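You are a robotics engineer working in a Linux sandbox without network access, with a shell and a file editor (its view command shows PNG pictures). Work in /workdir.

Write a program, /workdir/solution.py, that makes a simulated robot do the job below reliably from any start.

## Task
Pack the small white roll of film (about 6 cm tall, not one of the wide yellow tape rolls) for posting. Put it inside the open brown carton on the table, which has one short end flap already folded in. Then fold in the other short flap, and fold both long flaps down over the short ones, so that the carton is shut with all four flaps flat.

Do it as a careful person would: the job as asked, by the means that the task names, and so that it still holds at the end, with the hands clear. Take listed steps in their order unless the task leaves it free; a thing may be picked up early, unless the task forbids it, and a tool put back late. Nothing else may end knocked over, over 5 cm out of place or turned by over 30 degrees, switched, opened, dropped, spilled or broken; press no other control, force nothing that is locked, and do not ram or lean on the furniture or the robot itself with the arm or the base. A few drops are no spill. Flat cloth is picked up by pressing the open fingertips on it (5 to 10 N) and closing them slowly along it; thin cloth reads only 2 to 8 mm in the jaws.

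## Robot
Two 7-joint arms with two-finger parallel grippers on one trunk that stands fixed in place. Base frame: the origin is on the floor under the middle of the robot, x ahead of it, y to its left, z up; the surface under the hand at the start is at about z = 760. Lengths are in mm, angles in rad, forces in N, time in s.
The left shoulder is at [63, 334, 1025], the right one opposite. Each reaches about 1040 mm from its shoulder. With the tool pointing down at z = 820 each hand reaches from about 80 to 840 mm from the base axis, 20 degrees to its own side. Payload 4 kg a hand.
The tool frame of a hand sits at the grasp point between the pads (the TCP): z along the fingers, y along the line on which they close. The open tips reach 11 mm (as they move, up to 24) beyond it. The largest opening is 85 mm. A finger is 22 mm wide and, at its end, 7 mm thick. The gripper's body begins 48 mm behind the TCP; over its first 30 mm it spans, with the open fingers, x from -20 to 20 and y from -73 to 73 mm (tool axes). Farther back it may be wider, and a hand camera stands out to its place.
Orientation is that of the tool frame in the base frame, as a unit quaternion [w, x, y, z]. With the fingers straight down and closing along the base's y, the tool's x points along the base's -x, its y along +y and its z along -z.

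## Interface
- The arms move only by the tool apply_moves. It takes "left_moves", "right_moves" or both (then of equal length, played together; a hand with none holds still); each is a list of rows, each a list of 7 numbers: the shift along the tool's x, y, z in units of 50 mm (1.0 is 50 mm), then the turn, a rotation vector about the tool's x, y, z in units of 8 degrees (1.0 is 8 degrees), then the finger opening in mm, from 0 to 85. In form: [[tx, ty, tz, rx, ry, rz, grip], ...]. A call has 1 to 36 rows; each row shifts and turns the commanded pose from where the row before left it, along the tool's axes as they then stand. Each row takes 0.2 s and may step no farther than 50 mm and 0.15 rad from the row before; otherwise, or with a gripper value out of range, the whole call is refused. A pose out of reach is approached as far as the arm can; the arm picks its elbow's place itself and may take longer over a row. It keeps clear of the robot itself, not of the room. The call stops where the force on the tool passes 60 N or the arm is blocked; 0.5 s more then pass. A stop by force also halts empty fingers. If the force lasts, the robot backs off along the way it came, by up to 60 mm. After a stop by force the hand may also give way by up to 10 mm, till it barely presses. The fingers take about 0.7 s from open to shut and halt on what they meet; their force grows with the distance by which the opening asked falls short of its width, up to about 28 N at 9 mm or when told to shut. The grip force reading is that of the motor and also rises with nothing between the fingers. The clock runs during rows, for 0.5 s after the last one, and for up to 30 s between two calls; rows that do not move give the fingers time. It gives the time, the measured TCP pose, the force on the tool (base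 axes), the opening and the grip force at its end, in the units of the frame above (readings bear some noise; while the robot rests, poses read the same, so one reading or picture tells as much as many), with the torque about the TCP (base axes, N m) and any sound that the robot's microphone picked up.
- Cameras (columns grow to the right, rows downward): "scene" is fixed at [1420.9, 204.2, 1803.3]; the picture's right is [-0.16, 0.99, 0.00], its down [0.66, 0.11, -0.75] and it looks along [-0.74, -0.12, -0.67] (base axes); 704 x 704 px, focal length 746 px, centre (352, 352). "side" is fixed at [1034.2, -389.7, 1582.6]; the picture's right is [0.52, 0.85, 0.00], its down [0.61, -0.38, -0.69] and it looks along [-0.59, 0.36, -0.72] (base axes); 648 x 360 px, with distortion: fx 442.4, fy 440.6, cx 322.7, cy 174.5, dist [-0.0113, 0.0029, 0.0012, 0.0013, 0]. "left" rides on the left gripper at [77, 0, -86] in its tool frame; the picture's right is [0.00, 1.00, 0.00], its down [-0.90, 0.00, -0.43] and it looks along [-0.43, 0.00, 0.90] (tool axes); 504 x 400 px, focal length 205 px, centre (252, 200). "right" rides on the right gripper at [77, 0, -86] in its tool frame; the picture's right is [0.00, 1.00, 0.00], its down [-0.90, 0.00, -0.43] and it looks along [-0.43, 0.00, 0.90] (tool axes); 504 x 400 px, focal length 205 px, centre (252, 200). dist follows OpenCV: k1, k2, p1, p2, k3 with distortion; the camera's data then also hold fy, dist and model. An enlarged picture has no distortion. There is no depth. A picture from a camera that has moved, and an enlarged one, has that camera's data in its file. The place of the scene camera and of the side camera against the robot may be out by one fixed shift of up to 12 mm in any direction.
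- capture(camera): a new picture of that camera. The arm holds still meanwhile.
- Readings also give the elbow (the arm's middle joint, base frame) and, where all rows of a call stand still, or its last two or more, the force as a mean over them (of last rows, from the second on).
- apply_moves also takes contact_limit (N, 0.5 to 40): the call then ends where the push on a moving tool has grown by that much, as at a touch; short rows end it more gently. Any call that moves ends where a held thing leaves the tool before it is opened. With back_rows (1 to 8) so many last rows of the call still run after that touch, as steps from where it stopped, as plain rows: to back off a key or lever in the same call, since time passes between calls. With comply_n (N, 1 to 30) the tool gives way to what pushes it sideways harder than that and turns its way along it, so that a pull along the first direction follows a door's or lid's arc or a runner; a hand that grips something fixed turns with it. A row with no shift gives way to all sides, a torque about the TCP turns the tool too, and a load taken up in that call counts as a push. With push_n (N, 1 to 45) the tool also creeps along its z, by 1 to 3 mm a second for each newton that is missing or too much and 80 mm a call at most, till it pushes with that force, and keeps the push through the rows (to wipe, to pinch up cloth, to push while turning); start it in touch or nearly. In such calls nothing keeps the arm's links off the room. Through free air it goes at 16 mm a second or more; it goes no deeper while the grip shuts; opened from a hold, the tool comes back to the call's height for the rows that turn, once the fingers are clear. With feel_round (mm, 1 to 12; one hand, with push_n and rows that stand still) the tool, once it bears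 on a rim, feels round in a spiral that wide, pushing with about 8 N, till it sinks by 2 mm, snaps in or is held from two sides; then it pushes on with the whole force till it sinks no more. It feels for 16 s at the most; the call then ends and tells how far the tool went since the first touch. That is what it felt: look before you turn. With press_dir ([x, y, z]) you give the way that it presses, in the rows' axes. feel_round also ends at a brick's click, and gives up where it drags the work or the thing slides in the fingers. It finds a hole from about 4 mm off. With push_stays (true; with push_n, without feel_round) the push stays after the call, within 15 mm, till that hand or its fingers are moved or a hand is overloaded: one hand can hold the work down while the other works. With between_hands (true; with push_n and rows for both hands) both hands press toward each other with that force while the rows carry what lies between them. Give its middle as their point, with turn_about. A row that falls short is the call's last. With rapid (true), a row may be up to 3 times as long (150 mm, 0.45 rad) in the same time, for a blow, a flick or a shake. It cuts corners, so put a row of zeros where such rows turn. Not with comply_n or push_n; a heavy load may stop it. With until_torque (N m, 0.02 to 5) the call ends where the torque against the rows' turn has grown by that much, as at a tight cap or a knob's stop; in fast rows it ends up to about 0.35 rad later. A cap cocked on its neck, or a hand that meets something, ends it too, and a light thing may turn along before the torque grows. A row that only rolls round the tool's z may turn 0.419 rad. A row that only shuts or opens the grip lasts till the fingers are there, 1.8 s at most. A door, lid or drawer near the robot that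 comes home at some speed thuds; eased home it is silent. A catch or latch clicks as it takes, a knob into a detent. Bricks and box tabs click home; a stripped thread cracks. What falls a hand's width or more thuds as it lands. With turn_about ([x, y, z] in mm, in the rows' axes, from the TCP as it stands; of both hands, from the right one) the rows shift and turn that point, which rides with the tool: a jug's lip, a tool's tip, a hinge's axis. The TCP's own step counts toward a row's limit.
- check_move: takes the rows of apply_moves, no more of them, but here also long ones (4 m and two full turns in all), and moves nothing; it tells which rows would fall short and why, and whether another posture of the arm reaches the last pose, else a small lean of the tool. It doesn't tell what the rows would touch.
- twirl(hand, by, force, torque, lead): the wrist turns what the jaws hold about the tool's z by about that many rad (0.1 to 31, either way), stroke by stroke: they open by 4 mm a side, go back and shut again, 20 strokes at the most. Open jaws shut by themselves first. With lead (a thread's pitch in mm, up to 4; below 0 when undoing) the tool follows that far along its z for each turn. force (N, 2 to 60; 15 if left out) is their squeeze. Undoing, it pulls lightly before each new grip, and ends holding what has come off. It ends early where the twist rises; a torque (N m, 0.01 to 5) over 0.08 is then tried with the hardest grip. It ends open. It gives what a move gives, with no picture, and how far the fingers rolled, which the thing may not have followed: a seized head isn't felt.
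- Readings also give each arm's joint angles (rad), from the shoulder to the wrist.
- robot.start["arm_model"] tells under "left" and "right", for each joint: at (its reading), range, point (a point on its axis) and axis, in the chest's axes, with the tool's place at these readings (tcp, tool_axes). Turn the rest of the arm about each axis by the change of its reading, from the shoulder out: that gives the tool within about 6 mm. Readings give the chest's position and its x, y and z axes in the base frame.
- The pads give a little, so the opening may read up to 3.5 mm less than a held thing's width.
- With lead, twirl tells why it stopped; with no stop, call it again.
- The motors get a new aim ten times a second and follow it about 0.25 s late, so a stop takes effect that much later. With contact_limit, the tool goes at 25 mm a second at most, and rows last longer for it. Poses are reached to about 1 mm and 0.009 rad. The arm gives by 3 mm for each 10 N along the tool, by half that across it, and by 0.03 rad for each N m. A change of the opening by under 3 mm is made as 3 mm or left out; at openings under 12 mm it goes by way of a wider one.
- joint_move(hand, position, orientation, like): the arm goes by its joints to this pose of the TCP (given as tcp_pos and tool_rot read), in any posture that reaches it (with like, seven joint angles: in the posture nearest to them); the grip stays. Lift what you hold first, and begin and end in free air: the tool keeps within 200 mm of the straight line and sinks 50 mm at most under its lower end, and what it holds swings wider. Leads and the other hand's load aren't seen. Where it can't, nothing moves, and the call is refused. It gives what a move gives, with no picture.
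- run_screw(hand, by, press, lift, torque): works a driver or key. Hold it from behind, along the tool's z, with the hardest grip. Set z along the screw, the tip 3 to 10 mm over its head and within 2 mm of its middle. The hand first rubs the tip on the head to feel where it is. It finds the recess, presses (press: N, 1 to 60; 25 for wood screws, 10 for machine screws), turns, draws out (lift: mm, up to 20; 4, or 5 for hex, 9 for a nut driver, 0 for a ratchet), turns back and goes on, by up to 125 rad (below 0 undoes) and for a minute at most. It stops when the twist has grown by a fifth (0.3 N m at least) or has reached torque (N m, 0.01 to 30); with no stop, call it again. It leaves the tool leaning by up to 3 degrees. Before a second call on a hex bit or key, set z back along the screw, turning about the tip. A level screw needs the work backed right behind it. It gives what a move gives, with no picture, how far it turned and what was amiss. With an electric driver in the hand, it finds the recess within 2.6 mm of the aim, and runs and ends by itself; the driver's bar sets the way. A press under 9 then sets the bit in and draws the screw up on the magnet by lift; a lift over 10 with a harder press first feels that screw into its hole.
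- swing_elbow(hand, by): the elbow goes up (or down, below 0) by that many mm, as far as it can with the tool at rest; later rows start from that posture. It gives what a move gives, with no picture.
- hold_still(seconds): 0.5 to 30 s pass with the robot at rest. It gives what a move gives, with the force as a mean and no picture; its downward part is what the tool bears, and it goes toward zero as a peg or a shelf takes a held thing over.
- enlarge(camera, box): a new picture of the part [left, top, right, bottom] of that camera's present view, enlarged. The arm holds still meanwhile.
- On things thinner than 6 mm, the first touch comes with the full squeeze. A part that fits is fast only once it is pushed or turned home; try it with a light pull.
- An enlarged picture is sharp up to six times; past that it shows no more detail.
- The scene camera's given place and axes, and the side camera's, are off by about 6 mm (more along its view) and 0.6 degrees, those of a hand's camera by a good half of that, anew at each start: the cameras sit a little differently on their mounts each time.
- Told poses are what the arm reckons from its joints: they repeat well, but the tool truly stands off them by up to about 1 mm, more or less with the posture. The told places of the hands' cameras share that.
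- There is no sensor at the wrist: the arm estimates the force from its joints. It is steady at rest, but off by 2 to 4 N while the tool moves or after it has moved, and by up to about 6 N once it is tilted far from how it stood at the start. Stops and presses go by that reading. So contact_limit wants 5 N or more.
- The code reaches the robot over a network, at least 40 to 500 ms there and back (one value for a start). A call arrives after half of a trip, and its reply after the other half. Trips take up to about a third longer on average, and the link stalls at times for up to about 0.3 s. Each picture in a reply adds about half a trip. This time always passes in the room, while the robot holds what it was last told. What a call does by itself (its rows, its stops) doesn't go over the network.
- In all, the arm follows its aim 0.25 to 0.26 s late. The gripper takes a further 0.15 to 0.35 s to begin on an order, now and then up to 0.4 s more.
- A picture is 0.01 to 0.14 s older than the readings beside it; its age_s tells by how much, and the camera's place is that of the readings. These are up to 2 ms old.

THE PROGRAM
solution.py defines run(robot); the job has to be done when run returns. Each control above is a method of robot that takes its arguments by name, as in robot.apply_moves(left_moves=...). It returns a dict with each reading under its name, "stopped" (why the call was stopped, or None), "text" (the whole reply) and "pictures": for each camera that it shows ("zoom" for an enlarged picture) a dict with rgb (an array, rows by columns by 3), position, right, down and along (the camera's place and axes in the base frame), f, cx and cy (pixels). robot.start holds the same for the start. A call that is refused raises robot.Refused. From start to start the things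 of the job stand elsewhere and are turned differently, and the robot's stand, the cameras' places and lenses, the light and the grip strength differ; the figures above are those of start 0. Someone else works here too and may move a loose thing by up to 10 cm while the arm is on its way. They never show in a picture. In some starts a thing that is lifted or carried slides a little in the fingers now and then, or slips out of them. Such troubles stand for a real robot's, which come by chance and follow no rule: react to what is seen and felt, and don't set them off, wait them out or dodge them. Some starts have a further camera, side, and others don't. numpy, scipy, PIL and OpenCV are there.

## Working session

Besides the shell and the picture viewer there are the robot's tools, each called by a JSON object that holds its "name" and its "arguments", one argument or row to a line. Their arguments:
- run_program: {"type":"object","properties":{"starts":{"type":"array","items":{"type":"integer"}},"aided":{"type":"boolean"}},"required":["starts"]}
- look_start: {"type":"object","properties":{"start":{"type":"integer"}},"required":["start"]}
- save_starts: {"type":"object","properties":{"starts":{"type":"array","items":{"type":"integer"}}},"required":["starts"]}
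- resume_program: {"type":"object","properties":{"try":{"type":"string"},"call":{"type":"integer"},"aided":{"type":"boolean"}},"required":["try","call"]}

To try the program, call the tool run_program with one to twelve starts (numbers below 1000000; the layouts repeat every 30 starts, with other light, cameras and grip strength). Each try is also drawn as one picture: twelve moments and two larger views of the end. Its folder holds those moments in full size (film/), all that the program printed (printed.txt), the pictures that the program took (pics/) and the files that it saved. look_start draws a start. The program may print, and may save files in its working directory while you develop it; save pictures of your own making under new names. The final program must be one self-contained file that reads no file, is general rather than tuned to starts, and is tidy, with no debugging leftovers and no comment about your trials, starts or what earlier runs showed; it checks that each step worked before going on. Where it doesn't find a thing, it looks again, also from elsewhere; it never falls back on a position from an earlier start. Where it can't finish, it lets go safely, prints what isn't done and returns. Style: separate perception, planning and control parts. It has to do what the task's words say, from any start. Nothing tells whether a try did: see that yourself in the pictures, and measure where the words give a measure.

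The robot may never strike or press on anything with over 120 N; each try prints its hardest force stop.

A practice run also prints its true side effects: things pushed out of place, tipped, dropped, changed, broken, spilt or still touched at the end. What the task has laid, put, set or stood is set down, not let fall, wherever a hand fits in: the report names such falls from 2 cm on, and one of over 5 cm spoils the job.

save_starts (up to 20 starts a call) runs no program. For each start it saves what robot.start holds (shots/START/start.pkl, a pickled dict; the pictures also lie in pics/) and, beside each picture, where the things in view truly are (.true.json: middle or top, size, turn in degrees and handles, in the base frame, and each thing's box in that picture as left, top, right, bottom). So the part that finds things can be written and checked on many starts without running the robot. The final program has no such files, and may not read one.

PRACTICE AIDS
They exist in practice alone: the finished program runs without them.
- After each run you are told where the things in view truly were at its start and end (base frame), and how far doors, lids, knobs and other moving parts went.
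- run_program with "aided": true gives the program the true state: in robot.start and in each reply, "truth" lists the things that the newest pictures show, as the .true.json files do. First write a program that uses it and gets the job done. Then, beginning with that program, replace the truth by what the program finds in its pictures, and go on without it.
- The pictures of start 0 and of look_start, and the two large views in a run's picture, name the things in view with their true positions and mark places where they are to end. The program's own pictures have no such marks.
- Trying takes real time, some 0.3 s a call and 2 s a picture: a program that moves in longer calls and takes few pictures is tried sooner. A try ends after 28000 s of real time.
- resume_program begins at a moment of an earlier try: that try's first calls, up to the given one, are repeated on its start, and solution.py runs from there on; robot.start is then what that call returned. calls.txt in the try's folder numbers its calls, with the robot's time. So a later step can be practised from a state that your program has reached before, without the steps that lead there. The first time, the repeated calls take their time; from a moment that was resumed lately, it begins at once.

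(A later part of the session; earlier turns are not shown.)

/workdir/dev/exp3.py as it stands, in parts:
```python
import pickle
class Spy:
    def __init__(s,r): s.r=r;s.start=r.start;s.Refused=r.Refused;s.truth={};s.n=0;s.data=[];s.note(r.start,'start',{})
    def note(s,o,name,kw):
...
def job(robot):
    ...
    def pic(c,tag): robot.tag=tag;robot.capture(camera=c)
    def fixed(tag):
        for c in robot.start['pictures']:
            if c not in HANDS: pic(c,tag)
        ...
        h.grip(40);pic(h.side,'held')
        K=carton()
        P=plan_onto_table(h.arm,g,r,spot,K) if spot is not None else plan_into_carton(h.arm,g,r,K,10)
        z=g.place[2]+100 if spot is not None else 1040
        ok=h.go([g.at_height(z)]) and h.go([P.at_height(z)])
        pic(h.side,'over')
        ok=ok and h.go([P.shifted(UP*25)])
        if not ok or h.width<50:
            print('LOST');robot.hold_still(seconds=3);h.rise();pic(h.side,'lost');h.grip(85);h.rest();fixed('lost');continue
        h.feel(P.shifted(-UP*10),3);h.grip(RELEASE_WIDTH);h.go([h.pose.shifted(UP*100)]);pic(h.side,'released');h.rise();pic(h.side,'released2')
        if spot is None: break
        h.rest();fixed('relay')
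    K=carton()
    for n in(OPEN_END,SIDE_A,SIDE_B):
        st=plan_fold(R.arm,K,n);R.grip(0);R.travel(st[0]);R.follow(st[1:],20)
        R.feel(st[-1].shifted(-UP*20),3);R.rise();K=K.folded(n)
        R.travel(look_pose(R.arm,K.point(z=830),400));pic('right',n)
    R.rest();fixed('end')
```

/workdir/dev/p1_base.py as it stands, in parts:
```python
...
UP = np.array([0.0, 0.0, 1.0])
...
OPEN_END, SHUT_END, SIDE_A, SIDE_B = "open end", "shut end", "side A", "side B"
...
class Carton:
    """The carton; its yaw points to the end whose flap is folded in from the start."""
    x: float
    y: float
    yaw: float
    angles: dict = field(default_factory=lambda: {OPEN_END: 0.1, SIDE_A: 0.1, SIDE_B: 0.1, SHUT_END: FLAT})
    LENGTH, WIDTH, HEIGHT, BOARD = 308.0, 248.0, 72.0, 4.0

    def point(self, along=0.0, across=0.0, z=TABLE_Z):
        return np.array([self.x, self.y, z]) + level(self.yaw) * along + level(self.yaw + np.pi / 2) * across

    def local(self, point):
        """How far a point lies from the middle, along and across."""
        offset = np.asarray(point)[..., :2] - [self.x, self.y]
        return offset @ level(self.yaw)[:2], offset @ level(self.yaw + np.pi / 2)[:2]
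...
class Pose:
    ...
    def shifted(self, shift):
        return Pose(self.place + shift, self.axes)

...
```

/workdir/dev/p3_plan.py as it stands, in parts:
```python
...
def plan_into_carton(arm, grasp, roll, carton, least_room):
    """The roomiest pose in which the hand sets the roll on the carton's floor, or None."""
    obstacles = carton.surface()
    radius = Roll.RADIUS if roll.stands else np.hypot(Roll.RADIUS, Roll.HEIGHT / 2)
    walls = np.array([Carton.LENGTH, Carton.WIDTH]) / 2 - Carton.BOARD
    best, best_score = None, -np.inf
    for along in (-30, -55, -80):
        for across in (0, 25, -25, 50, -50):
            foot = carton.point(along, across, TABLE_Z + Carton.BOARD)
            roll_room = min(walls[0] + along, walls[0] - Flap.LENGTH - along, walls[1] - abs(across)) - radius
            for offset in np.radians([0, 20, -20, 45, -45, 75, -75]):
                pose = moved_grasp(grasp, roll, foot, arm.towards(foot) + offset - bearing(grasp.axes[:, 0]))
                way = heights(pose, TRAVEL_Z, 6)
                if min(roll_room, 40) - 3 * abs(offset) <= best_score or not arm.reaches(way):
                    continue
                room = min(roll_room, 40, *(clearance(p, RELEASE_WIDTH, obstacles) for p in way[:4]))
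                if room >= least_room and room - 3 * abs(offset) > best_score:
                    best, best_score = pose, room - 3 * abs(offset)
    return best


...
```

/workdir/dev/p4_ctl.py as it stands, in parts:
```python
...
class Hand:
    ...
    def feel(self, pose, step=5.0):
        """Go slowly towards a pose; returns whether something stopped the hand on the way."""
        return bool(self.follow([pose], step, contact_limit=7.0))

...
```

{"name": "run_program", "arguments": {
  "starts": [1,3,5,6,7,12],
  "aided": true
}}

```text
start 1: the program crashed; ended at 137 s after 77 calls; force stops 0; side effects: none; picture: runs/005_start1/film.png
truly, at the start (base frame, mm): white film roll middle [778.0, 315.0, 792.0], turned -90.0 degrees; mailer carton middle [646.0, -229.0, 796.0], turned 13.0 degrees; mailer carton left flap middle [491.0, -266.0, 893.0], turned to 7.0 degrees (shut -90.0, open 60.0); mailer carton front flap middle [675.0, -354.0, 897.0], turned to 6.0 degrees (shut -90.0, open 60.0); mailer carton back flap middle [617.0, -106.0, 898.0], turned to 4.0 degrees (shut -90.0, open 60.0); dispatch pad middle [470.0, 30.0, 764.0], turned -94.0 degrees; amber parcel tape middle [418.0, 229.0, 782.0], turned -90.0 degrees; shipping label middle [605.0, 15.0, 761.0], its own corners [[564.0, -48.0, 761.0], [640.0, -52.0, 761.0], [646.0, 78.0, 761.0], [570.0, 82.0, 761.0]], 100% lying open; mat grip pack middle [563.0, 201.0, 776.0], turned -93.0 degrees; black divider board middle [572.0, 297.0, 835.0], turned -112.0 degrees; mailer carton right flap middle [735.0, -208.0, 832.0], turned to -90.0 degrees (shut -90.0, open 60.0); mat grip pack middle [561.0, 246.0, 776.0], turned -93.0 degrees; mat grip pack middle [569.0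, 245.0, 768.0], turned -93.0 degrees; black grip box middle [597.0, 267.0, 797.0], turned -93.0 degrees
truly, at the end (base frame, mm): white film roll middle [592.0, -242.0, 797.0], turned 143.0 degrees; mailer carton middle [646.0, -229.0, 796.0], turned 13.0 degrees; mailer carton left flap middle [557.0, -250.0, 832.0], turned to -90.0 degrees (shut -90.0, open 60.0); mailer carton front flap middle [660.0, -289.0, 837.0], turned to -90.0 degrees (shut -90.0, open 60.0); mailer carton back flap middle [632.0, -169.0, 837.0], turned to -90.0 degrees (shut -90.0, open 60.0)
truly, parts that move: mailer carton left flap turns from -90 (shut) to 60 (open) degrees: 7 at the start, -90 to 7 on the way, -90 at the end; mailer carton front flap turns from -90 (shut) to 60 (open) degrees: 6 at the start, -90 to 6 on the way, -90 at the end; mailer carton back flap turns from -90 (shut) to 60 (open) degrees: 4 at the start, -90 to 4 on the way, -90 at the end; mailer carton right flap turns from -90 (shut) to 60 (open) degrees: -90 at the start, -90 to -90 on the way, -90 at the end; stapler arm turns from 0 (shut) to 9 (open) degrees: -0 at the start, -0 to -0 on the way, -0 at the end; parcel scale tare button slides from 0 (shut) to 2 (open) mm: -0 at the start, -0 to -0 on the way, -0 at the end
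68.0] w 0.0 26.6 | ([592.0, -242.0, 797.0], 0) None 
  55 apply 98.7 right [585.2, -242.9, 858.7] w 0.0 25.8 | ([592.0, -242.0, 797.0], 0) stopped in row 6 (right hand): the force on the tool changed by as much as was asked; the  ['heard: thud']
  56 apply 101.0 right [586.5, -243.7, 1080.3] w 0.0 26.2 | ([592.0, -242.0, 797.0], 0) None 
  57 joint 102.7 right [595.9, -237.0, 1125.6] w 0.0 25.6 | ([592.0, -242.0, 797.0], 0) None 
  59 apply 104.1 right [596.1, -237.1, 1125.9] w 0.0 26.5 | ([592.0, -242.0, 797.0], 0) None 
  60 joint 106.8 right [602.5, -41.0, 1079.9] w 0.0 26.0 | ([592.0, -242.0, 797.0], 0) None 
  61 apply 108.3 right [602.3, -41.2, 963.9] w 0.0 26.3 | ([592.0, -242.0, 797.0], 0) None 
  62 apply 111.8 right [639.4, -199.2, 872.3] w 0.0 26.5 | ([592.0, -242.0, 797.0], 0) None 
  63 apply 113.7 right [639.5, -198.0, 863.1] w 0.0 26.0 | ([592.0, -242.0, 797.0], 0) stopped in row 6 (right hand): the force on the tool changed by as much as was asked; the  ['heard: thud']
  64 apply 116.1 right [639.1, -198.5, 1080.1] w 0.0 25.7 | ([592.0, -242.0, 797.0], 0) None 
  65 joint 118.4 right [596.1, -238.0, 1126.6] w 0.0 25.8 | ([592.0, -242.0, 797.0], 0) None 
  67 apply 119.8 right [596.2, -237.7, 1126.4] w 0.0 25.7 | ([592.0, -242.0, 797.0], 0) None 
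  68 joint 122.0 right [686.2, -418.0, 1079.4] w 0.0 26.7 | ([592.0, -242.0, 797.0], 0) None 
  69 apply 123.4 right [686.0, -417.2, 964.2] w 0.0 26.4 | ([592.0, -242.0, 797.0], 0) None 
  70 apply 126.9 right [649.2, -260.5, 872.6] w 0.0 25.8 | ([592.0, -242.0, 797.0], 0) None 
  71 apply 128.8 right [650.2, -260.6, 864.6] w 0.0 25.6 | ([592.0, -242.0, 797.0], 0) stopped in row 6 (right hand): the force on the tool changed by as much as was asked; the  
  72 apply 131.1 right [650.1, -260.6, 1079.8] w 0.0 26.3 | ([592.0, -242.0, 797.0], 0) None 
  73 joint 132.7 right [596.0, -237.2, 1126.4] w 0.0 26.1 | ([592.0, -242.0, 797.0], 0) None 
  75 joint 136.5 right [283.0, -611.9, 1180.4] w 0.0 25.9 | ([592.0, -242.0, 797.0], 0) None 
Traceback (most recent call last):
  File "solution.py", line 482, in run
    finally: pickle.dump(robot.data,open('data.pkl','wb'))
             ~~~~~~~~~~~^^^^^^^^^^^^^^^^^^^^^^^^^^^^^^^^^^
AttributeError: Can't get local object 'Spy.__getattr__.<locals>.f'

start 3: the program crashed; ended at 132 s after 77 calls; force stops 0; side effects: none; picture: runs/005_start3/film.png
truly, at the start (base frame, mm): white film roll middle [778.0, 415.0, 792.0], turned -90.0 degrees; mailer carton middle [575.0, -383.0, 796.0], turned 132.0 degrees; mailer carton left flap middle [682.0, -501.0, 893.0], turned to 7.0 degrees (shut -90.0, open 60.0); mailer carton front flap middle [670.0, -297.0, 897.0], turned to 6.0 degrees (shut -90.0, open 60.0); mailer carton back flap middle [482.0, -468.0, 898.0], turned to 4.0 degrees (shut -90.0, open 60.0); black divider board middle [572.0, 397.0, 835.0], turned -112.0 degrees; yellow parcel tape middle [436.0, 434.0, 784.0], turned -90.0 degrees; mat grip pack middle [570.0, 434.0, 776.0], turned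 -93.0 degrees; white ballpoint pen middle [483.0, 491.0, 766.0], turned -93.0 degrees; black grip box middle [597.0, 367.0, 797.0], turned -93.0 degrees; mat grip pack middle [561.0, 346.0, 776.0], turned -93.0 degrees; mat grip pack middle [569.0, 345.0, 768.0], turned -93.0 degrees; white ballpoint pen middle [633.0, 472.0, 766.0], turned -91.0 degrees; amber parcel tape middle [418.0, 329.0, 782.0], turned -90.0 degrees; mat grip pack middle [563.0, 301.0, 776.0], turned -93.0 degrees; mailer carton right flap middle [514.0, -316.0, 832.0], turned to -90.0 degrees (shut -90.0, open 60.0)
truly, at the end (base frame, mm): white film roll middle [596.0, -406.0, 797.0], turned 154.0 degrees; mailer carton middle [575.0, -383.0, 796.0], turned 132.0 degrees; mailer carton left flap middle [636.0, -450.0, 832.0], turned to -90.0 degrees (shut -90.0, open 60.0); mailer carton front flap middle [621.0, -342.0, 837.0], turned to -90.0 degrees (shut -90.0, open 60.0); mailer carton back flap middle [530.0, -424.0, 837.0], turned to -90.0 degrees (shut -90.0, open 60.0)
truly, parts that move: mailer carton left flap turns from -90 (shut) to 60 (open) degrees: 7 at the start, -90 to 7 on the way, -90 at the end; mailer carton front flap turns from -90 (shut) to 60 (open) degrees: 6 at the start, -90 to 6 on the way, -90 at the end; mailer carton back flap turns from -90 (shut) to 60 (open) degrees: 4 at the start, -90 to 4 on the way, -90 at the end; mailer carton right flap turns from -90 (shut) to 60 (open) degrees: -90 at the start, -90 to -90 on the way, -90 at the end; stapler arm turns from 0 (shut) to 9 (open) degrees: -0 at the start, -0 to -0 on the way, -0 at the end; parcel scale tare button slides from 0 (shut) to 2 (open) mm: -0 at the start, -0 to -0 on the way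, -0 at the end
0 | ([596.0, -406.0, 797.0], 0) None 
  55 apply 96.0 right [609.7, -427.7, 860.0] w 0.0 17.9 | ([596.0, -406.0, 797.0], 0) stopped in row 6 (right hand): the force on the tool changed by as much as was asked; the  ['heard: thud']
  56 apply 98.4 right [610.2, -427.4, 1080.3] w 0.0 20.9 | ([596.0, -406.0, 797.0], 0) None 
  57 joint 99.9 right [524.3, -378.1, 1126.3] w 0.0 21.1 | ([596.0, -406.0, 797.0], 0) None 
  59 apply 101.1 right [524.6, -378.2, 1126.2] w 0.0 21.0 | ([596.0, -406.0, 797.0], 0) None 
  60 joint 102.8 right [429.3, -514.4, 1080.2] w 0.0 20.9 | ([596.0, -406.0, 797.0], 0) None 
  61 apply 104.2 right [429.3, -513.7, 962.8] w 0.0 21.0 | ([596.0, -406.0, 797.0], 0) None 
  62 apply 107.8 right [551.5, -403.9, 872.4] w 0.0 20.8 | ([596.0, -406.0, 797.0], 0) None 
  63 apply 109.7 right [551.4, -403.6, 862.9] w 0.0 17.9 | ([596.0, -406.0, 797.0], 0) stopped in row 6 (right hand): the force on the tool changed by as much as was asked; the  ['heard: thud']
  64 apply 111.9 right [551.1, -404.1, 1079.2] w 0.0 21.1 | ([596.0, -406.0, 797.0], 0) None 
  65 joint 113.5 right [525.1, -377.4, 1126.3] w 0.0 21.1 | ([596.0, -406.0, 797.0], 0) None 
  67 apply 114.7 right [525.5, -377.6, 1125.8] w 0.0 21.3 | ([596.0, -406.0, 797.0], 0) None 
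  68 joint 118.1 right [717.8, -251.1, 1079.8] w 0.0 21.3 | ([596.0, -406.0, 797.0], 0) None 
  69 apply 119.6 right [717.7, -251.5, 962.5] w 0.0 21.9 | ([596.0, -406.0, 797.0], 0) None 
  70 apply 123.0 right [595.5, -361.8, 873.7] w 0.0 20.8 | ([596.0, -406.0, 797.0], 0) None 
  71 apply 125.0 right [595.9, -361.4, 863.7] w 0.0 18.3 | ([596.0, -406.0, 797.0], 0) stopped in row 7 (right hand): the force on the tool changed by as much as was asked; the  ['heard: thud']
  72 apply 127.2 right [595.7, -362.1, 1079.9] w 0.0 21.4 | ([596.0, -406.0, 797.0], 0) None 
  73 joint 128.7 right [525.1, -377.8, 1126.9] w 0.0 20.9 | ([596.0, -406.0, 797.0], 0) None 
  75 joint 131.7 right [283.7, -612.1, 1179.4] w 0.0 21.0 | ([596.0, -406.0, 797.0], 0) None 
Traceback (most recent call last):
  File "solution.py", line 482, in run
    finally: pickle.dump(robot.data,open('data.pkl','wb'))
             ~~~~~~~~~~~^^^^^^^^^^^^^^^^^^^^^^^^^^^^^^^^^^
AttributeError: Can't get local object 'Spy.__getattr__.<locals>.f'

start 5: the program crashed; ended at 149 s after 78 calls; force stops 0; side effects: none; picture: runs/005_start5/film.png
truly, at the start (base frame, mm): white film roll middle [828.0, 265.0, 792.0], turned -90.0 degrees; mailer carton middle [586.0, -319.0, 796.0], turned 72.0 degrees; mailer carton left flap middle [536.0, -471.0, 893.0], turned to 7.0 degrees (shut -90.0, open 60.0); mailer carton front flap middle [708.0, -359.0, 897.0], turned to 6.0 degrees (shut -90.0, open 60.0); mailer carton back flap middle [466.0, -280.0, 898.0], turned to 4.0 degrees (shut -90.0, open 60.0); white ballpoint pen middle [533.0, 341.0, 766.0], turned -93.0 degrees; yellow parcel tape middle [486.0, 284.0, 784.0], turned -90.0 degrees; black divider board middle [622.0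, 247.0, 835.0], turned -112.0 degrees; mat grip pack middle [620.0, 284.0, 776.0], turned -93.0 degrees; white ballpoint pen middle [683.0, 322.0, 766.0], turned -91.0 degrees; mat grip pack middle [621.0, 240.0, 776.0], turned -93.0 degrees; grey doormat middle [719.0, 656.0, 775.0], its own corners [[334.0, 951.0, 730.0], [330.0, 433.0, 731.0], [1113.0, 376.0, 778.0], [1129.0, 861.0, 778.0]], 100% lying open; black grip box middle [647.0, 217.0, 797.0], turned -93.0 degrees; grey doormat middle [727.0, 652.0, 770.0], its own corners [[341.0, 948.0, 729.0], [335.0, 430.0, 729.0], [1119.0, 375.0, 773.0], [1136.0, 860.0, 773.0]], 100% lying open; amber parcel tape middle [468.0, 179.0, 782.0], turned -90.0 degrees; mat grip pack middle [611.0, 196.0, 776.0], turned -93.0 degrees
truly, at the end (base frame, mm): white film roll middle [569.0, -371.0, 797.0], turned -93.0 degrees; mailer carton middle [586.0, -319.0, 796.0], turned 72.0 degrees; mailer carton left flap middle [558.0, -406.0, 832.0], turned to -90.0 degrees (shut -90.0, open 60.0); mailer carton front flap middle [644.0, -338.0, 837.0], turned to -90.0 degrees (shut -90.0, open 60.0); mailer carton back flap middle [528.0, -300.0, 837.0], turned to -90.0 degrees (shut -90.0, open 60.0)
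truly, parts that move: mailer carton left flap turns from -90 (shut) to 60 (open) degrees: 7 at the start, -90 to 7 on the way, -90 at the end; mailer carton front flap turns from -90 (shut) to 60 (open) degrees: 6 at the start, -90 to 6 on the way, -90 at the end; mailer carton back flap turns from -90 (shut) to 60 (open) degrees: 4 at the start, -90 to 4 on the way, -90 at the end; mailer carton right flap turns from -90 (shut) to 60 (open) degrees: -90 at the start, -90 to -90 on the way, -90 at the end; stapler arm turns from 0 (shut) to 9 (open) degrees: -0 at the start, -0 to -0 on the way, -0 at the end
0] w 0.0 29.7 | ([569.0, -371.0, 797.0], 0) None 
  56 apply 109.1 right [566.2, -377.3, 857.8] w 0.0 26.1 | ([569.0, -371.0, 797.0], 0) stopped in row 6 (right hand): the force on the tool changed by as much as was asked; the  ['heard: thud']
  57 apply 111.5 right [565.1, -376.5, 1079.7] w 0.0 28.4 | ([569.0, -371.0, 797.0], 0) None 
  58 joint 113.3 right [535.8, -318.8, 1125.9] w 0.0 28.9 | ([569.0, -371.0, 797.0], 0) None 
  60 apply 114.9 right [535.5, -319.8, 1125.8] w 0.0 28.5 | ([569.0, -371.0, 797.0], 0) None 
  61 joint 116.4 right [411.9, -262.4, 1080.8] w 0.0 28.6 | ([569.0, -371.0, 797.0], 0) None 
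  62 apply 118.0 right [412.3, -263.3, 961.2] w 0.0 28.9 | ([569.0, -371.0, 797.0], 0) None 
  63 apply 121.3 right [556.0, -308.7, 872.2] w 0.0 28.7 | ([569.0, -371.0, 797.0], 0) None 
  64 apply 123.5 right [556.3, -308.7, 862.4] w 0.0 25.7 | ([569.0, -371.0, 797.0], 0) stopped in row 6 (right hand): the force on the tool changed by as much as was asked; the  ['heard: thud']
  65 apply 125.8 right [555.7, -309.4, 1080.8] w 0.0 28.8 | ([569.0, -371.0, 797.0], 0) None 
  66 joint 127.6 right [535.4, -320.0, 1126.2] w 0.0 28.6 | ([569.0, -371.0, 797.0], 0) None 
  68 apply 129.3 right [535.6, -319.8, 1126.1] w 0.0 28.8 | ([569.0, -371.0, 797.0], 0) None 
  69 joint 132.7 right [765.8, -379.7, 1079.8] w 0.0 29.0 | ([569.0, -371.0, 797.0], 0) None 
  70 apply 134.2 right [766.2, -378.5, 962.8] w 0.0 29.1 | ([569.0, -371.0, 797.0], 0) None 
  71 apply 137.8 right [609.7, -329.7, 873.2] w 0.0 29.1 | ([569.0, -371.0, 797.0], 0) None 
  72 apply 140.0 right [610.0, -328.6, 864.6] w 0.0 26.1 | ([569.0, -371.0, 797.0], 0) stopped in row 7 (right hand): the force on the tool changed by as much as was asked; the  
  73 apply 142.4 right [609.2, -329.3, 1080.3] w 0.0 29.4 | ([569.0, -371.0, 797.0], 0) None 
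  74 joint 144.0 right [535.1, -319.9, 1126.1] w 0.0 29.0 | ([569.0, -371.0, 797.0], 0) None 
  76 joint 147.7 right [283.5, -612.1, 1179.6] w 0.0 28.9 | ([569.0, -371.0, 797.0], 0) None 
Traceback (most recent call last):
  File "solution.py", line 482, in run
    finally: pickle.dump(robot.data,open('data.pkl','wb'))
             ~~~~~~~~~~~^^^^^^^^^^^^^^^^^^^^^^^^^^^^^^^^^^
AttributeError: Can't get local object 'Spy.__getattr__.<locals>.f'

start 6: the program crashed; ended at 144 s after 77 calls; force stops 0; side effects: none; picture: runs/005_start6/film.png
truly, at the start (base frame, mm): white film roll middle [828.0, 215.0, 792.0], turned -90.0 degrees; mailer carton middle [575.0, -354.0, 796.0], turned 165.0 degrees; mailer carton left flap middle [729.0, -396.0, 893.0], turned to 7.0 degrees (shut -90.0, open 60.0); mailer carton front flap middle [609.0, -230.0, 897.0], turned to 6.0 degrees (shut -90.0, open 60.0); mailer carton back flap middle [542.0, -476.0, 898.0], turned to 4.0 degrees (shut -90.0, open 60.0); mailer carton right flap middle [487.0, -330.0, 832.0], turned to -90.0 degrees (shut -90.0, open 60.0); dispatch pad middle [520.0, -70.0, 764.0], turned -94.0 degrees; amber parcel tape middle [468.0, 129.0, 782.0], turned -90.0 degrees
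truly, at the end (base frame, mm): white film roll middle [603.0, -363.0, 797.0], turned -157.0 degrees; mailer carton middle [575.0, -354.0, 796.0], turned 165.0 degrees; mailer carton left flap middle [663.0, -378.0, 832.0], turned to -90.0 degrees (shut -90.0, open 60.0); mailer carton front flap middle [591.0, -295.0, 837.0], turned to -90.0 degrees (shut -90.0, open 60.0); mailer carton back flap middle [559.0, -413.0, 837.0], turned to -90.0 degrees (shut -90.0, open 60.0)
truly, parts that move: mailer carton left flap turns from -90 (shut) to 60 (open) degrees: 7 at the start, -90 to 7 on the way, -90 at the end; mailer carton front flap turns from -90 (shut) to 60 (open) degrees: 6 at the start, -90 to 6 on the way, -90 at the end; mailer carton back flap turns from -90 (shut) to 60 (open) degrees: 4 at the start, -90 to 4 on the way, -90 at the end; mailer carton right flap turns from -90 (shut) to 60 (open) degrees: -90 at the start, -90 to -90 on the way, -90 at the end; stapler arm turns from 0 (shut) to 9 (open) degrees: -0 at the start, -0 to -0 on the way, -0 at the end
 ([603.0, -363.0, 797.0], 0) None 
  55 apply 104.1 right [624.3, -369.3, 857.9] w 0.0 32.1 | ([603.0, -363.0, 797.0], 0) stopped in row 7 (right hand): the force on the tool changed by as much as was asked; the  ['heard: thud']
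  56 apply 106.4 right [625.1, -369.7, 1080.0] w 0.0 33.9 | ([603.0, -363.0, 797.0], 0) None 
  57 joint 108.2 right [524.2, -351.5, 1126.3] w 0.0 33.8 | ([603.0, -363.0, 797.0], 0) None 
  59 apply 109.8 right [524.7, -351.6, 1126.0] w 0.0 33.3 | ([603.0, -363.0, 797.0], 0) None 
  60 joint 111.8 right [525.8, -539.2, 1079.5] w 0.0 33.8 | ([603.0, -363.0, 797.0], 0) None 
  61 apply 113.4 right [524.5, -538.9, 963.6] w 0.0 33.9 | ([603.0, -363.0, 797.0], 0) None 
  62 apply 117.0 right [567.1, -384.1, 872.8] w 0.0 33.5 | ([603.0, -363.0, 797.0], 0) None 
  63 apply 119.1 right [566.5, -384.9, 860.5] w 0.0 31.5 | ([603.0, -363.0, 797.0], 0) stopped in row 7 (right hand): the force on the tool changed by as much as was asked; the  ['heard: thud']
  64 apply 121.4 right [567.0, -383.8, 1079.6] w 0.0 33.3 | ([603.0, -363.0, 797.0], 0) None 
  65 joint 123.3 right [524.8, -351.8, 1126.4] w 0.0 33.7 | ([603.0, -363.0, 797.0], 0) None 
  67 apply 124.8 right [525.0, -351.7, 1126.3] w 0.0 34.1 | ([603.0, -363.0, 797.0], 0) None 
  68 joint 127.7 right [625.4, -165.5, 1079.4] w 0.0 33.6 | ([603.0, -363.0, 797.0], 0) None 
  69 apply 129.3 right [625.3, -164.8, 964.6] w 0.0 33.6 | ([603.0, -363.0, 797.0], 0) None 
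  70 apply 132.8 right [582.9, -324.4, 870.9] w 0.0 34.4 | ([603.0, -363.0, 797.0], 0) None 
  71 apply 135.0 right [583.3, -323.3, 860.2] w 0.0 31.3 | ([603.0, -363.0, 797.0], 0) stopped in row 7 (right hand): the force on the tool changed by as much as was asked; the  ['heard: thud']
  72 apply 137.4 right [582.8, -324.3, 1080.5] w 0.0 33.2 | ([603.0, -363.0, 797.0], 0) None 
  73 joint 139.3 right [524.7, -351.6, 1126.3] w 0.0 33.8 | ([603.0, -363.0, 797.0], 0) None 
  75 joint 142.8 right [283.2, -612.0, 1180.6] w 0.0 33.7 | ([603.0, -363.0, 797.0], 0) None 
Traceback (most recent call last):
  File "solution.py", line 482, in run
    finally: pickle.dump(robot.data,open('data.pkl','wb'))
             ~~~~~~~~~~~^^^^^^^^^^^^^^^^^^^^^^^^^^^^^^^^^^
AttributeError: Can't get local object 'Spy.__getattr__.<locals>.f'

start 7: the program crashed; ended at 168 s after 97 calls; force stops 0; side effects: none; picture: runs/005_start7/film.png
truly, at the start (base frame, mm): white film roll middle [878.0, 215.0, 792.0], turned -90.0 degrees; mailer carton middle [715.0, -527.0, 796.0], turned -52.0 degrees; mailer carton left flap middle [617.0, -401.0, 893.0], turned to 7.0 degrees (shut -90.0, open 60.0); mailer carton front flap middle [614.0, -606.0, 897.0], turned to 6.0 degrees (shut -90.0, open 60.0); mailer carton back flap middle [814.0, -449.0, 898.0], turned to 4.0 degrees (shut -90.0, open 60.0)
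truly, at the end (base frame, mm): white film roll middle [647.0, -480.0, 797.0], turned 172.0 degrees; mailer carton middle [715.0, -527.0, 796.0], turned -52.0 degrees; mailer carton left flap middle [659.0, -455.0, 832.0], turned to -90.0 degrees (shut -90.0, open 60.0); mailer carton front flap middle [666.0, -565.0, 837.0], turned to -90.0 degrees (shut -90.0, open 60.0); mailer carton back flap middle [763.0, -489.0, 837.0], turned to -90.0 degrees (shut -90.0, open 60.0)
truly, parts that move: mailer carton left flap turns from -90 (shut) to 60 (open) degrees: 7 at the start, -90 to 7 on the way, -90 at the end; mailer carton front flap turns from -90 (shut) to 60 (open) degrees: 6 at the start, -90 to 6 on the way, -90 at the end; mailer carton back flap turns from -90 (shut) to 60 (open) degrees: 4 at the start, -90 to 4 on the way, -90 at the end; mailer carton right flap turns from -90 (shut) to 60 (open) degrees: -90 at the start, -90 to -90 on the way, -90 at the end; stapler arm turns from 0 (shut) to 9 (open) degrees: -0 at the start, -0 to -0 on the way, -0 at the end; parcel scale tare button slides from 0 (shut) to 2 (open) mm: -0 at the start, -0 to -0 on the way, -0 at the end
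 ([647.0, -480.0, 797.0], 0) None 
  75 apply 130.1 right [674.0, -477.3, 859.2] w 0.0 23.9 | ([647.0, -480.0, 797.0], 0) stopped in row 6 (right hand): the force on the tool changed by as much as was asked; the  ['heard: thud']
  76 apply 132.4 right [673.7, -478.5, 1079.0] w 0.0 27.5 | ([647.0, -480.0, 797.0], 0) None 
  77 joint 133.6 right [666.6, -513.1, 1126.1] w 0.0 26.7 | ([647.0, -480.0, 797.0], 0) None 
  79 apply 135.2 right [666.6, -512.7, 1125.9] w 0.0 27.2 | ([647.0, -480.0, 797.0], 0) None 
  80 joint 137.6 right [865.8, -396.9, 1079.8] w 0.0 27.3 | ([647.0, -480.0, 797.0], 0) None 
  81 apply 139.3 right [866.1, -398.0, 960.2] w 0.0 27.6 | ([647.0, -480.0, 797.0], 0) None 
  82 apply 142.9 right [728.9, -505.2, 873.7] w 0.0 27.4 | ([647.0, -480.0, 797.0], 0) None 
  83 apply 145.2 right [728.2, -505.6, 864.7] w 0.0 27.2 | ([647.0, -480.0, 797.0], 0) stopped in row 7 (right hand): the force on the tool changed by as much as was asked; the  ['heard: thud']
  84 apply 147.4 right [728.3, -505.3, 1079.8] w 0.0 26.9 | ([647.0, -480.0, 797.0], 0) None 
  85 joint 150.0 right [666.8, -512.1, 1126.3] w 0.0 26.8 | ([647.0, -480.0, 797.0], 0) None 
  87 apply 151.4 right [666.8, -512.3, 1126.3] w 0.0 27.1 | ([647.0, -480.0, 797.0], 0) None 
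  88 joint 153.1 right [569.5, -636.8, 1080.1] w 0.0 27.1 | ([647.0, -480.0, 797.0], 0) None 
  89 apply 154.6 right [569.3, -637.1, 963.1] w 0.0 27.2 | ([647.0, -480.0, 797.0], 0) None 
  90 apply 158.0 right [686.7, -544.7, 872.0] w 0.0 26.8 | ([647.0, -480.0, 797.0], 0) None 
  91 apply 160.0 right [687.0, -545.3, 864.0] w 0.0 24.1 | ([647.0, -480.0, 797.0], 0) stopped in row 6 (right hand): the force on the tool changed by as much as was asked; the  ['heard: thud']
  92 apply 162.3 right [688.1, -545.5, 1078.9] w 0.0 27.0 | ([647.0, -480.0, 797.0], 0) None 
  93 joint 164.1 right [667.2, -512.6, 1125.8] w 0.0 27.5 | ([647.0, -480.0, 797.0], 0) None 
  95 joint 167.0 right [283.4, -612.3, 1180.7] w 0.0 27.1 | ([647.0, -480.0, 797.0], 0) None 
Traceback (most recent call last):
  File "solution.py", line 482, in run
    finally: pickle.dump(robot.data,open('data.pkl','wb'))
             ~~~~~~~~~~~^^^^^^^^^^^^^^^^^^^^^^^^^^^^^^^^^^
AttributeError: Can't get local object 'Spy.__getattr__.<locals>.f'

start 12: the program crashed; ended at 132 s after 77 calls; force stops 0; side effects: none; picture: runs/005_start12/film.png
truly, at the start (base frame, mm): white film roll middle [846.0, 243.0, 792.0], turned -176.0 degrees; mailer carton middle [582.0, -485.0, 796.0], turned -78.0 degrees; mailer carton left flap middle [549.0, -329.0, 893.0], turned to 7.0 degrees (shut -90.0, open 60.0); mailer carton front flap middle [456.0, -512.0, 897.0], turned to 6.0 degrees (shut -90.0, open 60.0); mailer carton back flap middle [705.0, -459.0, 898.0], turned to 4.0 degrees (shut -90.0, open 60.0); dispatch pad middle [520.0, -20.0, 764.0], turned -94.0 degrees; amber parcel tape middle [468.0, 179.0, 782.0], turned -90.0 degrees; shipping label middle [655.0, -35.0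, 761.0], its own corners [[614.0, -98.0, 761.0], [690.0, -102.0, 761.0], [696.0, 28.0, 761.0], [620.0, 32.0, 761.0]], 100% lying open; mat grip pack middle [613.0, 151.0, 776.0], turned -93.0 degrees; black divider board middle [622.0, 247.0, 835.0], turned -112.0 degrees
truly, at the end (base frame, mm): white film roll middle [571.0, -432.0, 797.0], turned 72.0 degrees; mailer carton middle [582.0, -485.0, 796.0], turned -78.0 degrees; mailer carton left flap middle [563.0, -396.0, 832.0], turned to -90.0 degrees (shut -90.0, open 60.0); mailer carton front flap middle [522.0, -498.0, 837.0], turned to -90.0 degrees (shut -90.0, open 60.0); mailer carton back flap middle [642.0, -472.0, 837.0], turned to -90.0 degrees (shut -90.0, open 60.0)
truly, parts that move: mailer carton left flap turns from -90 (shut) to 60 (open) degrees: 7 at the start, -90 to 7 on the way, -90 at the end; mailer carton front flap turns from -90 (shut) to 60 (open) degrees: 6 at the start, -90 to 6 on the way, -90 at the end; mailer carton back flap turns from -90 (shut) to 60 (open) degrees: 4 at the start, -90 to 4 on the way, -90 at the end; mailer carton right flap turns from -90 (shut) to 60 (open) degrees: -90 at the start, -90 to -90 on the way, -90 at the end; top drawer unit drawer slides from 0 (shut) to 455 (open) mm: 0 at the start, 0 to 0 on the way, 0 at the end; stapler arm turns from 0 (shut) to 9 (open) degrees: -0 at the start, -0 to -0 on the way, -0 at the end; parcel scale tare button slides from 0 (shut) to 2 (open) mm: -0 at the start, -0 to -0 on the way, -0 at the end
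 | ([571.0, -432.0, 797.0], 0) None 
  55 apply 97.0 right [568.9, -425.0, 858.0] w 0.0 30.8 | ([571.0, -432.0, 797.0], 0) stopped in row 6 (right hand): the force on the tool changed by as much as was asked; the  ['heard: thud']
  56 apply 99.2 right [568.1, -425.6, 1079.7] w 0.0 29.3 | ([571.0, -432.0, 797.0], 0) None 
  57 joint 100.8 right [533.7, -471.0, 1126.3] w 0.0 29.9 | ([571.0, -432.0, 797.0], 0) None 
  59 apply 102.2 right [533.9, -471.0, 1126.4] w 0.0 29.2 | ([571.0, -432.0, 797.0], 0) None 
  60 joint 104.7 right [778.7, -439.1, 1080.2] w 0.0 29.7 | ([571.0, -432.0, 797.0], 0) None 
  61 apply 106.2 right [778.6, -439.2, 961.2] w 0.0 29.5 | ([571.0, -432.0, 797.0], 0) None 
  62 apply 109.8 right [604.1, -477.7, 874.1] w 0.0 29.0 | ([571.0, -432.0, 797.0], 0) None 
  63 apply 111.7 right [603.9, -476.9, 865.1] w 0.0 31.2 | ([571.0, -432.0, 797.0], 0) stopped in row 6 (right hand): the force on the tool changed by as much as was asked; the  ['heard: thud']
  64 apply 113.9 right [604.2, -476.6, 1079.1] w 0.0 29.7 | ([571.0, -432.0, 797.0], 0) None 
  65 joint 115.6 right [533.8, -470.8, 1126.5] w 0.0 29.6 | ([571.0, -432.0, 797.0], 0) None 
  67 apply 116.8 right [534.0, -470.7, 1126.0] w 0.0 29.6 | ([571.0, -432.0, 797.0], 0) None 
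  68 joint 118.3 right [403.3, -523.2, 1080.3] w 0.0 30.2 | ([571.0, -432.0, 797.0], 0) None 
  69 apply 119.7 right [403.2, -522.7, 962.2] w 0.0 29.8 | ([571.0, -432.0, 797.0], 0) None 
  70 apply 122.9 right [551.3, -491.5, 872.0] w 0.0 29.7 | ([571.0, -432.0, 797.0], 0) None 
  71 apply 124.9 right [551.3, -491.5, 862.6] w 0.0 31.3 | ([571.0, -432.0, 797.0], 0) stopped in row 7 (right hand): the force on the tool changed by as much as was asked; the  ['heard: thud']
  72 apply 127.1 right [551.6, -492.2, 1080.4] w 0.0 29.4 | ([571.0, -432.0, 797.0], 0) None 
  73 joint 129.0 right [533.9, -470.7, 1126.3] w 0.0 29.5 | ([571.0, -432.0, 797.0], 0) None 
  75 joint 131.6 right [283.2, -611.7, 1180.3] w 0.0 29.7 | ([571.0, -432.0, 797.0], 0) None 
Traceback (most recent call last):
  File "solution.py", line 482, in run
    finally: pickle.dump(robot.data,open('data.pkl','wb'))
             ~~~~~~~~~~~^^^^^^^^^^^^^^^^^^^^^^^^^^^^^^^^^^
AttributeError: Can't get local object 'Spy.__getattr__.<locals>.f'
```

```bash
cd /workdir; head -58 runs/005_start7/printed.txt | cut -c1-230; grep -c "MOVED\|LOST" runs/005_*/printed.txt
```

```text
  1 joint 7.3 left [284.1, 612.4, 1180.2] w 85.3 0.0 | ([878.0, 215.0, 792.0], 0) None 
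  2 joint 16.0 right [284.0, -612.1, 1179.8] w 85.3 0.1 | ([878.0, 215.0, 792.0], 0) None 
  5 joint 19.4 right [666.6, -512.5, 1125.7] w 85.3 0.1 | ([878.0, 215.0, 792.0], 0) None 
  7 joint 22.4 right [283.2, -611.8, 1179.9] w 85.3 0.1 | ([878.0, 215.0, 792.0], 0) None 
ROLL {'name': 'white film roll', 'centre': [878.0, 215.0, 792.0], 'size': [58.0, 57.0, 62.0], 'yaw': -90.0, 'tilt': 0, 'foot_top_z': [761.0, 823.0]}
  8 apply 23.7 left [284.3, 612.3, 1180.3] w 85.3 0.1 | ([878.0, 215.0, 792.0], 0) None 
  9 joint 27.8 left [724.0, 236.7, 1076.1] w 85.3 0.1 | ([878.0, 215.0, 792.0], 0) None 
  10 apply 30.1 left [877.6, 214.9, 976.3] w 85.3 0.1 | ([878.0, 215.0, 792.0], 0) None 
ROLL {'name': 'white film roll', 'centre': [878.0, 215.0, 792.0], 'size': [58.0, 57.0, 62.0], 'yaw': -90.0, 'tilt': 0, 'foot_top_z': [761.0, 823.0]}
  12 apply 32.6 left [878.5, 214.1, 861.7] w 85.3 0.0 | ([878.0, 215.0, 792.0], 0) None 
ROLL {'name': 'white film roll', 'centre': [878.0, 215.0, 792.0], 'size': [58.0, 57.0, 62.0], 'yaw': -90.0, 'tilt': 0, 'foot_top_z': [761.0, 823.0]}
  14 apply 36.5 left [878.1, 215.8, 808.4] w 85.3 0.0 | ([878.0, 215.0, 792.0], 0) None 
ROLL {'name': 'white film roll', 'centre': [878.0, 215.0, 792.0], 'size': [58.0, 57.0, 62.0], 'yaw': -90.0, 'tilt': 0, 'foot_top_z': [761.0, 823.0]}
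  16 apply 38.7 left [878.3, 216.3, 808.9] w 57.2 33.7 | ([878.0, 217.0, 792.0], 0) None 
  18 apply 40.5 left [877.8, 214.9, 905.6] w 57.2 33.5 | ([878.0, 215.0, 889.0], 0) None 
  19 apply 44.0 left [671.0, -120.4, 907.4] w 57.2 34.2 | ([671.0, -120.0, 891.0], 0) None 
  21 apply 45.8 left [670.0, -120.5, 831.9] w 57.2 33.9 | ([670.0, -120.0, 815.0], 1) None 
  22 apply 48.5 left [669.9, -120.2, 808.3] w 57.2 34.2 | ([670.0, -120.0, 792.0], 0) stopped in row 10 (left hand): the force on the tool changed by as much as was asked; the  
  23 apply 50.0 left [669.9, -120.2, 808.4] w 76.4 0.0 | ([670.0, -121.0, 791.0], 0) None 
  24 apply 51.5 left [669.6, -120.0, 908.5] w 76.4 0.1 | ([670.0, -121.0, 791.0], 0) None 
  26 apply 53.6 left [670.1, -119.7, 1078.8] w 76.4 0.1 | ([670.0, -121.0, 791.0], 0) None 
  28 joint 58.6 left [283.3, 612.2, 1179.9] w 76.4 0.0 | ([670.0, -121.0, 791.0], 0) None 
ROLL {'name': 'white film roll', 'centre': [670.0, -121.0, 791.0], 'size': [58.0, 57.0, 62.0], 'yaw': -117.0, 'tilt': 0, 'foot_top_z': [760.0, 823.0]}
  31 apply 60.4 right [283.5, -611.9, 1179.9] w 85.3 0.1 | ([670.0, -121.0, 791.0], 0) None 
  32 joint 64.4 right [622.2, -137.2, 1075.9] w 85.3 0.1 | ([670.0, -121.0, 791.0], 0) None 
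  33 apply 66.0 right [670.2, -121.5, 975.7] w 85.3 0.2 | ([670.0, -121.0, 791.0], 0) None 
ROLL {'name': 'white film roll', 'centre': [670.0, -121.0, 791.0], 'size': [58.0, 57.0, 62.0], 'yaw': -117.0, 'tilt': 0, 'foot_top_z': [760.0, 823.0]}
  35 apply 67.8 right [670.2, -121.5, 861.3] w 85.3 0.0 | ([670.0, -121.0, 791.0], 0) None 
ROLL {'name': 'white film roll', 'centre': [670.0, -121.0, 791.0], 'size': [58.0, 57.0, 62.0], 'yaw': -117.0, 'tilt': 0, 'foot_top_z': [760.0, 823.0]}
  37 apply 71.2 right [669.4, -120.6, 806.3] w 85.3 0.0 | ([670.0, -121.0, 791.0], 0) None 
ROLL {'name': 'white film roll', 'centre': [670.0, -121.0, 791.0], 'size': [58.0, 57.0, 62.0], 'yaw': -117.0, 'tilt': 0, 'foot_top_z': [760.0, 823.0]}
  39 apply 73.2 right [669.6, -120.6, 806.3] w 57.7 33.9 | ([670.0, -120.0, 791.0], 0) None 
  41 apply 74.8 right [669.7, -120.6, 912.7] w 40.0 0.0 | ([669.0, -113.0, 791.0], 0) stopped in row 4 (right hand): the held thing left the tool; the commanded pose is now the 
LOST
  44 apply 80.5 right [670.0, -120.5, 1049.3] w 40.0 0.1 | ([669.0, -113.0, 791.0], 0) None 
  46 apply 82.5 right [669.8, -120.6, 1049.9] w 85.3 0.0 | ([669.0, -113.0, 791.0], 0) None 
  47 apply 83.4 right [669.7, -120.7, 1052.2] w 85.3 0.1 | ([669.0, -113.0, 791.0], 0) None 
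  48 joint 87.4 right [283.3, -611.9, 1179.6] w 85.3 0.0 | ([669.0, -113.0, 791.0], 0) None 
ROLL {'name': 'white film roll', 'centre': [669.0, -113.0, 791.0], 'size': [58.0, 57.0, 62.0], 'yaw': -104.0, 'tilt': 0, 'foot_top_z': [760.0, 823.0]}
  51 apply 89.3 right [283.9, -611.7, 1180.0] w 85.3 0.1 | ([669.0, -113.0, 791.0], 0) None 
  52 joint 93.3 right [621.7, -129.8, 1075.9] w 85.3 0.0 | ([669.0, -113.0, 791.0], 0) None 
  53 apply 94.9 right [669.2, -112.7, 975.3] w 85.3 0.0 | ([669.0, -113.0, 791.0], 0) None 
ROLL {'name': 'white film roll', 'centre': [669.0, -113.0, 791.0], 'size': [58.0, 57.0, 62.0], 'yaw': -104.0, 'tilt': 0, 'foot_top_z': [760.0, 823.0]}
  55 apply 96.7 right [668.8, -113.2, 861.7] w 85.3 0.0 | ([669.0, -113.0, 791.0], 0) None 
ROLL {'name': 'white film roll', 'centre': [669.0, -113.0, 791.0], 'size': [58.0, 57.0, 62.0], 'yaw': -104.0, 'tilt': 0, 'foot_top_z': [760.0, 823.0]}
  57 apply 100.1 right [668.6, -112.7, 806.4] w 85.3 0.1 | ([669.0, -113.0, 791.0], 0) None 
ROLL {'name': 'white film roll', 'centre': [669.0, -113.0, 791.0], 'size': [58.0, 57.0, 62.0], 'yaw': -104.0, 'tilt': 0, 'foot_top_z': [760.0, 823.0]}
  59 apply 102.0 right [668.1, -112.7, 807.0] w 57.7 33.8 | ([669.0, -113.0, 791.0], 0) None 
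  61 apply 104.7 right [669.6, -113.9, 1038.6] w 56.7 34.2 | ([670.0, -114.0, 1023.0], 0) None 
  62 apply 108.0 right [647.4, -479.7, 1040.4] w 56.4 33.8 | ([647.0, -480.0, 1022.0], 0) None 
  64 apply 110.5 right [646.8, -478.6, 835.8] w 56.4 34.1 | ([647.0, -479.0, 818.0], 0) None 
  65 apply 113.2 right [646.7, -479.2, 815.3] w 56.4 34.2 | ([647.0, -479.0, 797.0], 0) stopped in row 10 (right hand): the force on the tool changed by as much as was asked; the 
  66 apply 114.6 right [646.2, -479.6, 815.2] w 75.9 0.0 | ([647.0, -480.0, 797.0], 0) None 
  67 apply 116.1 right [645.9, -479.2, 915.6] w 75.9 0.1 | ([647.0, -480.0, 797.0], 0) None 
  69 apply 118.3 right [645.8, -479.1, 1079.1] w 75.9 0.0 | ([647.0, -480.0, 797.0], 0) None 
  71 apply 120.5 right [645.8, -478.9, 1079.4] w 0.0 27.6 | ([647.0, -480.0, 797.0], 0) None 
  72 joint 123.3 right [580.9, -359.0, 1080.4] w 0.0 27.2 | ([647.0, -480.0, 797.0], 0) None 
  73 apply 124.9 right [580.1, -360.1, 957.2] w 0.0 26.6 | ([647.0, -480.0, 797.0], 0) None 
runs/005_start1/printed.txt:0
runs/005_start12/printed.txt:0
runs/005_start3/printed.txt:0
runs/005_start5/printed.txt:0
runs/005_start6/printed.txt:0
runs/005_start7/printed.txt:1
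```

```bash
cd /workdir; python3 - <<'E'
s=open('dev/exp3.py').read()
s=s.replace("s.n=0;s.data=[]","s.n=0;s.tag='start';s.data=[]").replace("import pickle\n","import pickle,builtins\n_log=open('log.txt','w')\ndef print(*a): builtins.print(*a,file=_log,flush=True)\n")
s=s.replace("R.feel(st[-1].shifted(-UP*20),3)","R.feel(st[-1].shifted(-UP*16),{OPEN_END:1,SIDE_A:1.5,SIDE_B:2}[n])")
s=s.replace("fixed('lost');continue","fixed('lost');continue").replace("            print('LOST');","            print('LOST');pic(h.side,'lost0');")
open('dev/exp3.py','w').write(s)
E
sed -i 's/TABLE_Z + Carton.BOARD)/TABLE_Z + Carton.FLOOR)/' dev/p3_plan.py; sed -i 's/LENGTH, WIDTH, HEIGHT, BOARD = 308.0, 248.0, 72.0, 4.0/LENGTH, WIDTH, HEIGHT, BOARD, FLOOR = 308.0, 248.0, 72.0, 4.0, 6.0/' dev/p1_base.py
cat dev/p1_base.py dev/p3_plan.py dev/p4_ctl.py dev/exp3.py > solution.py
```

```text
(no output)
```

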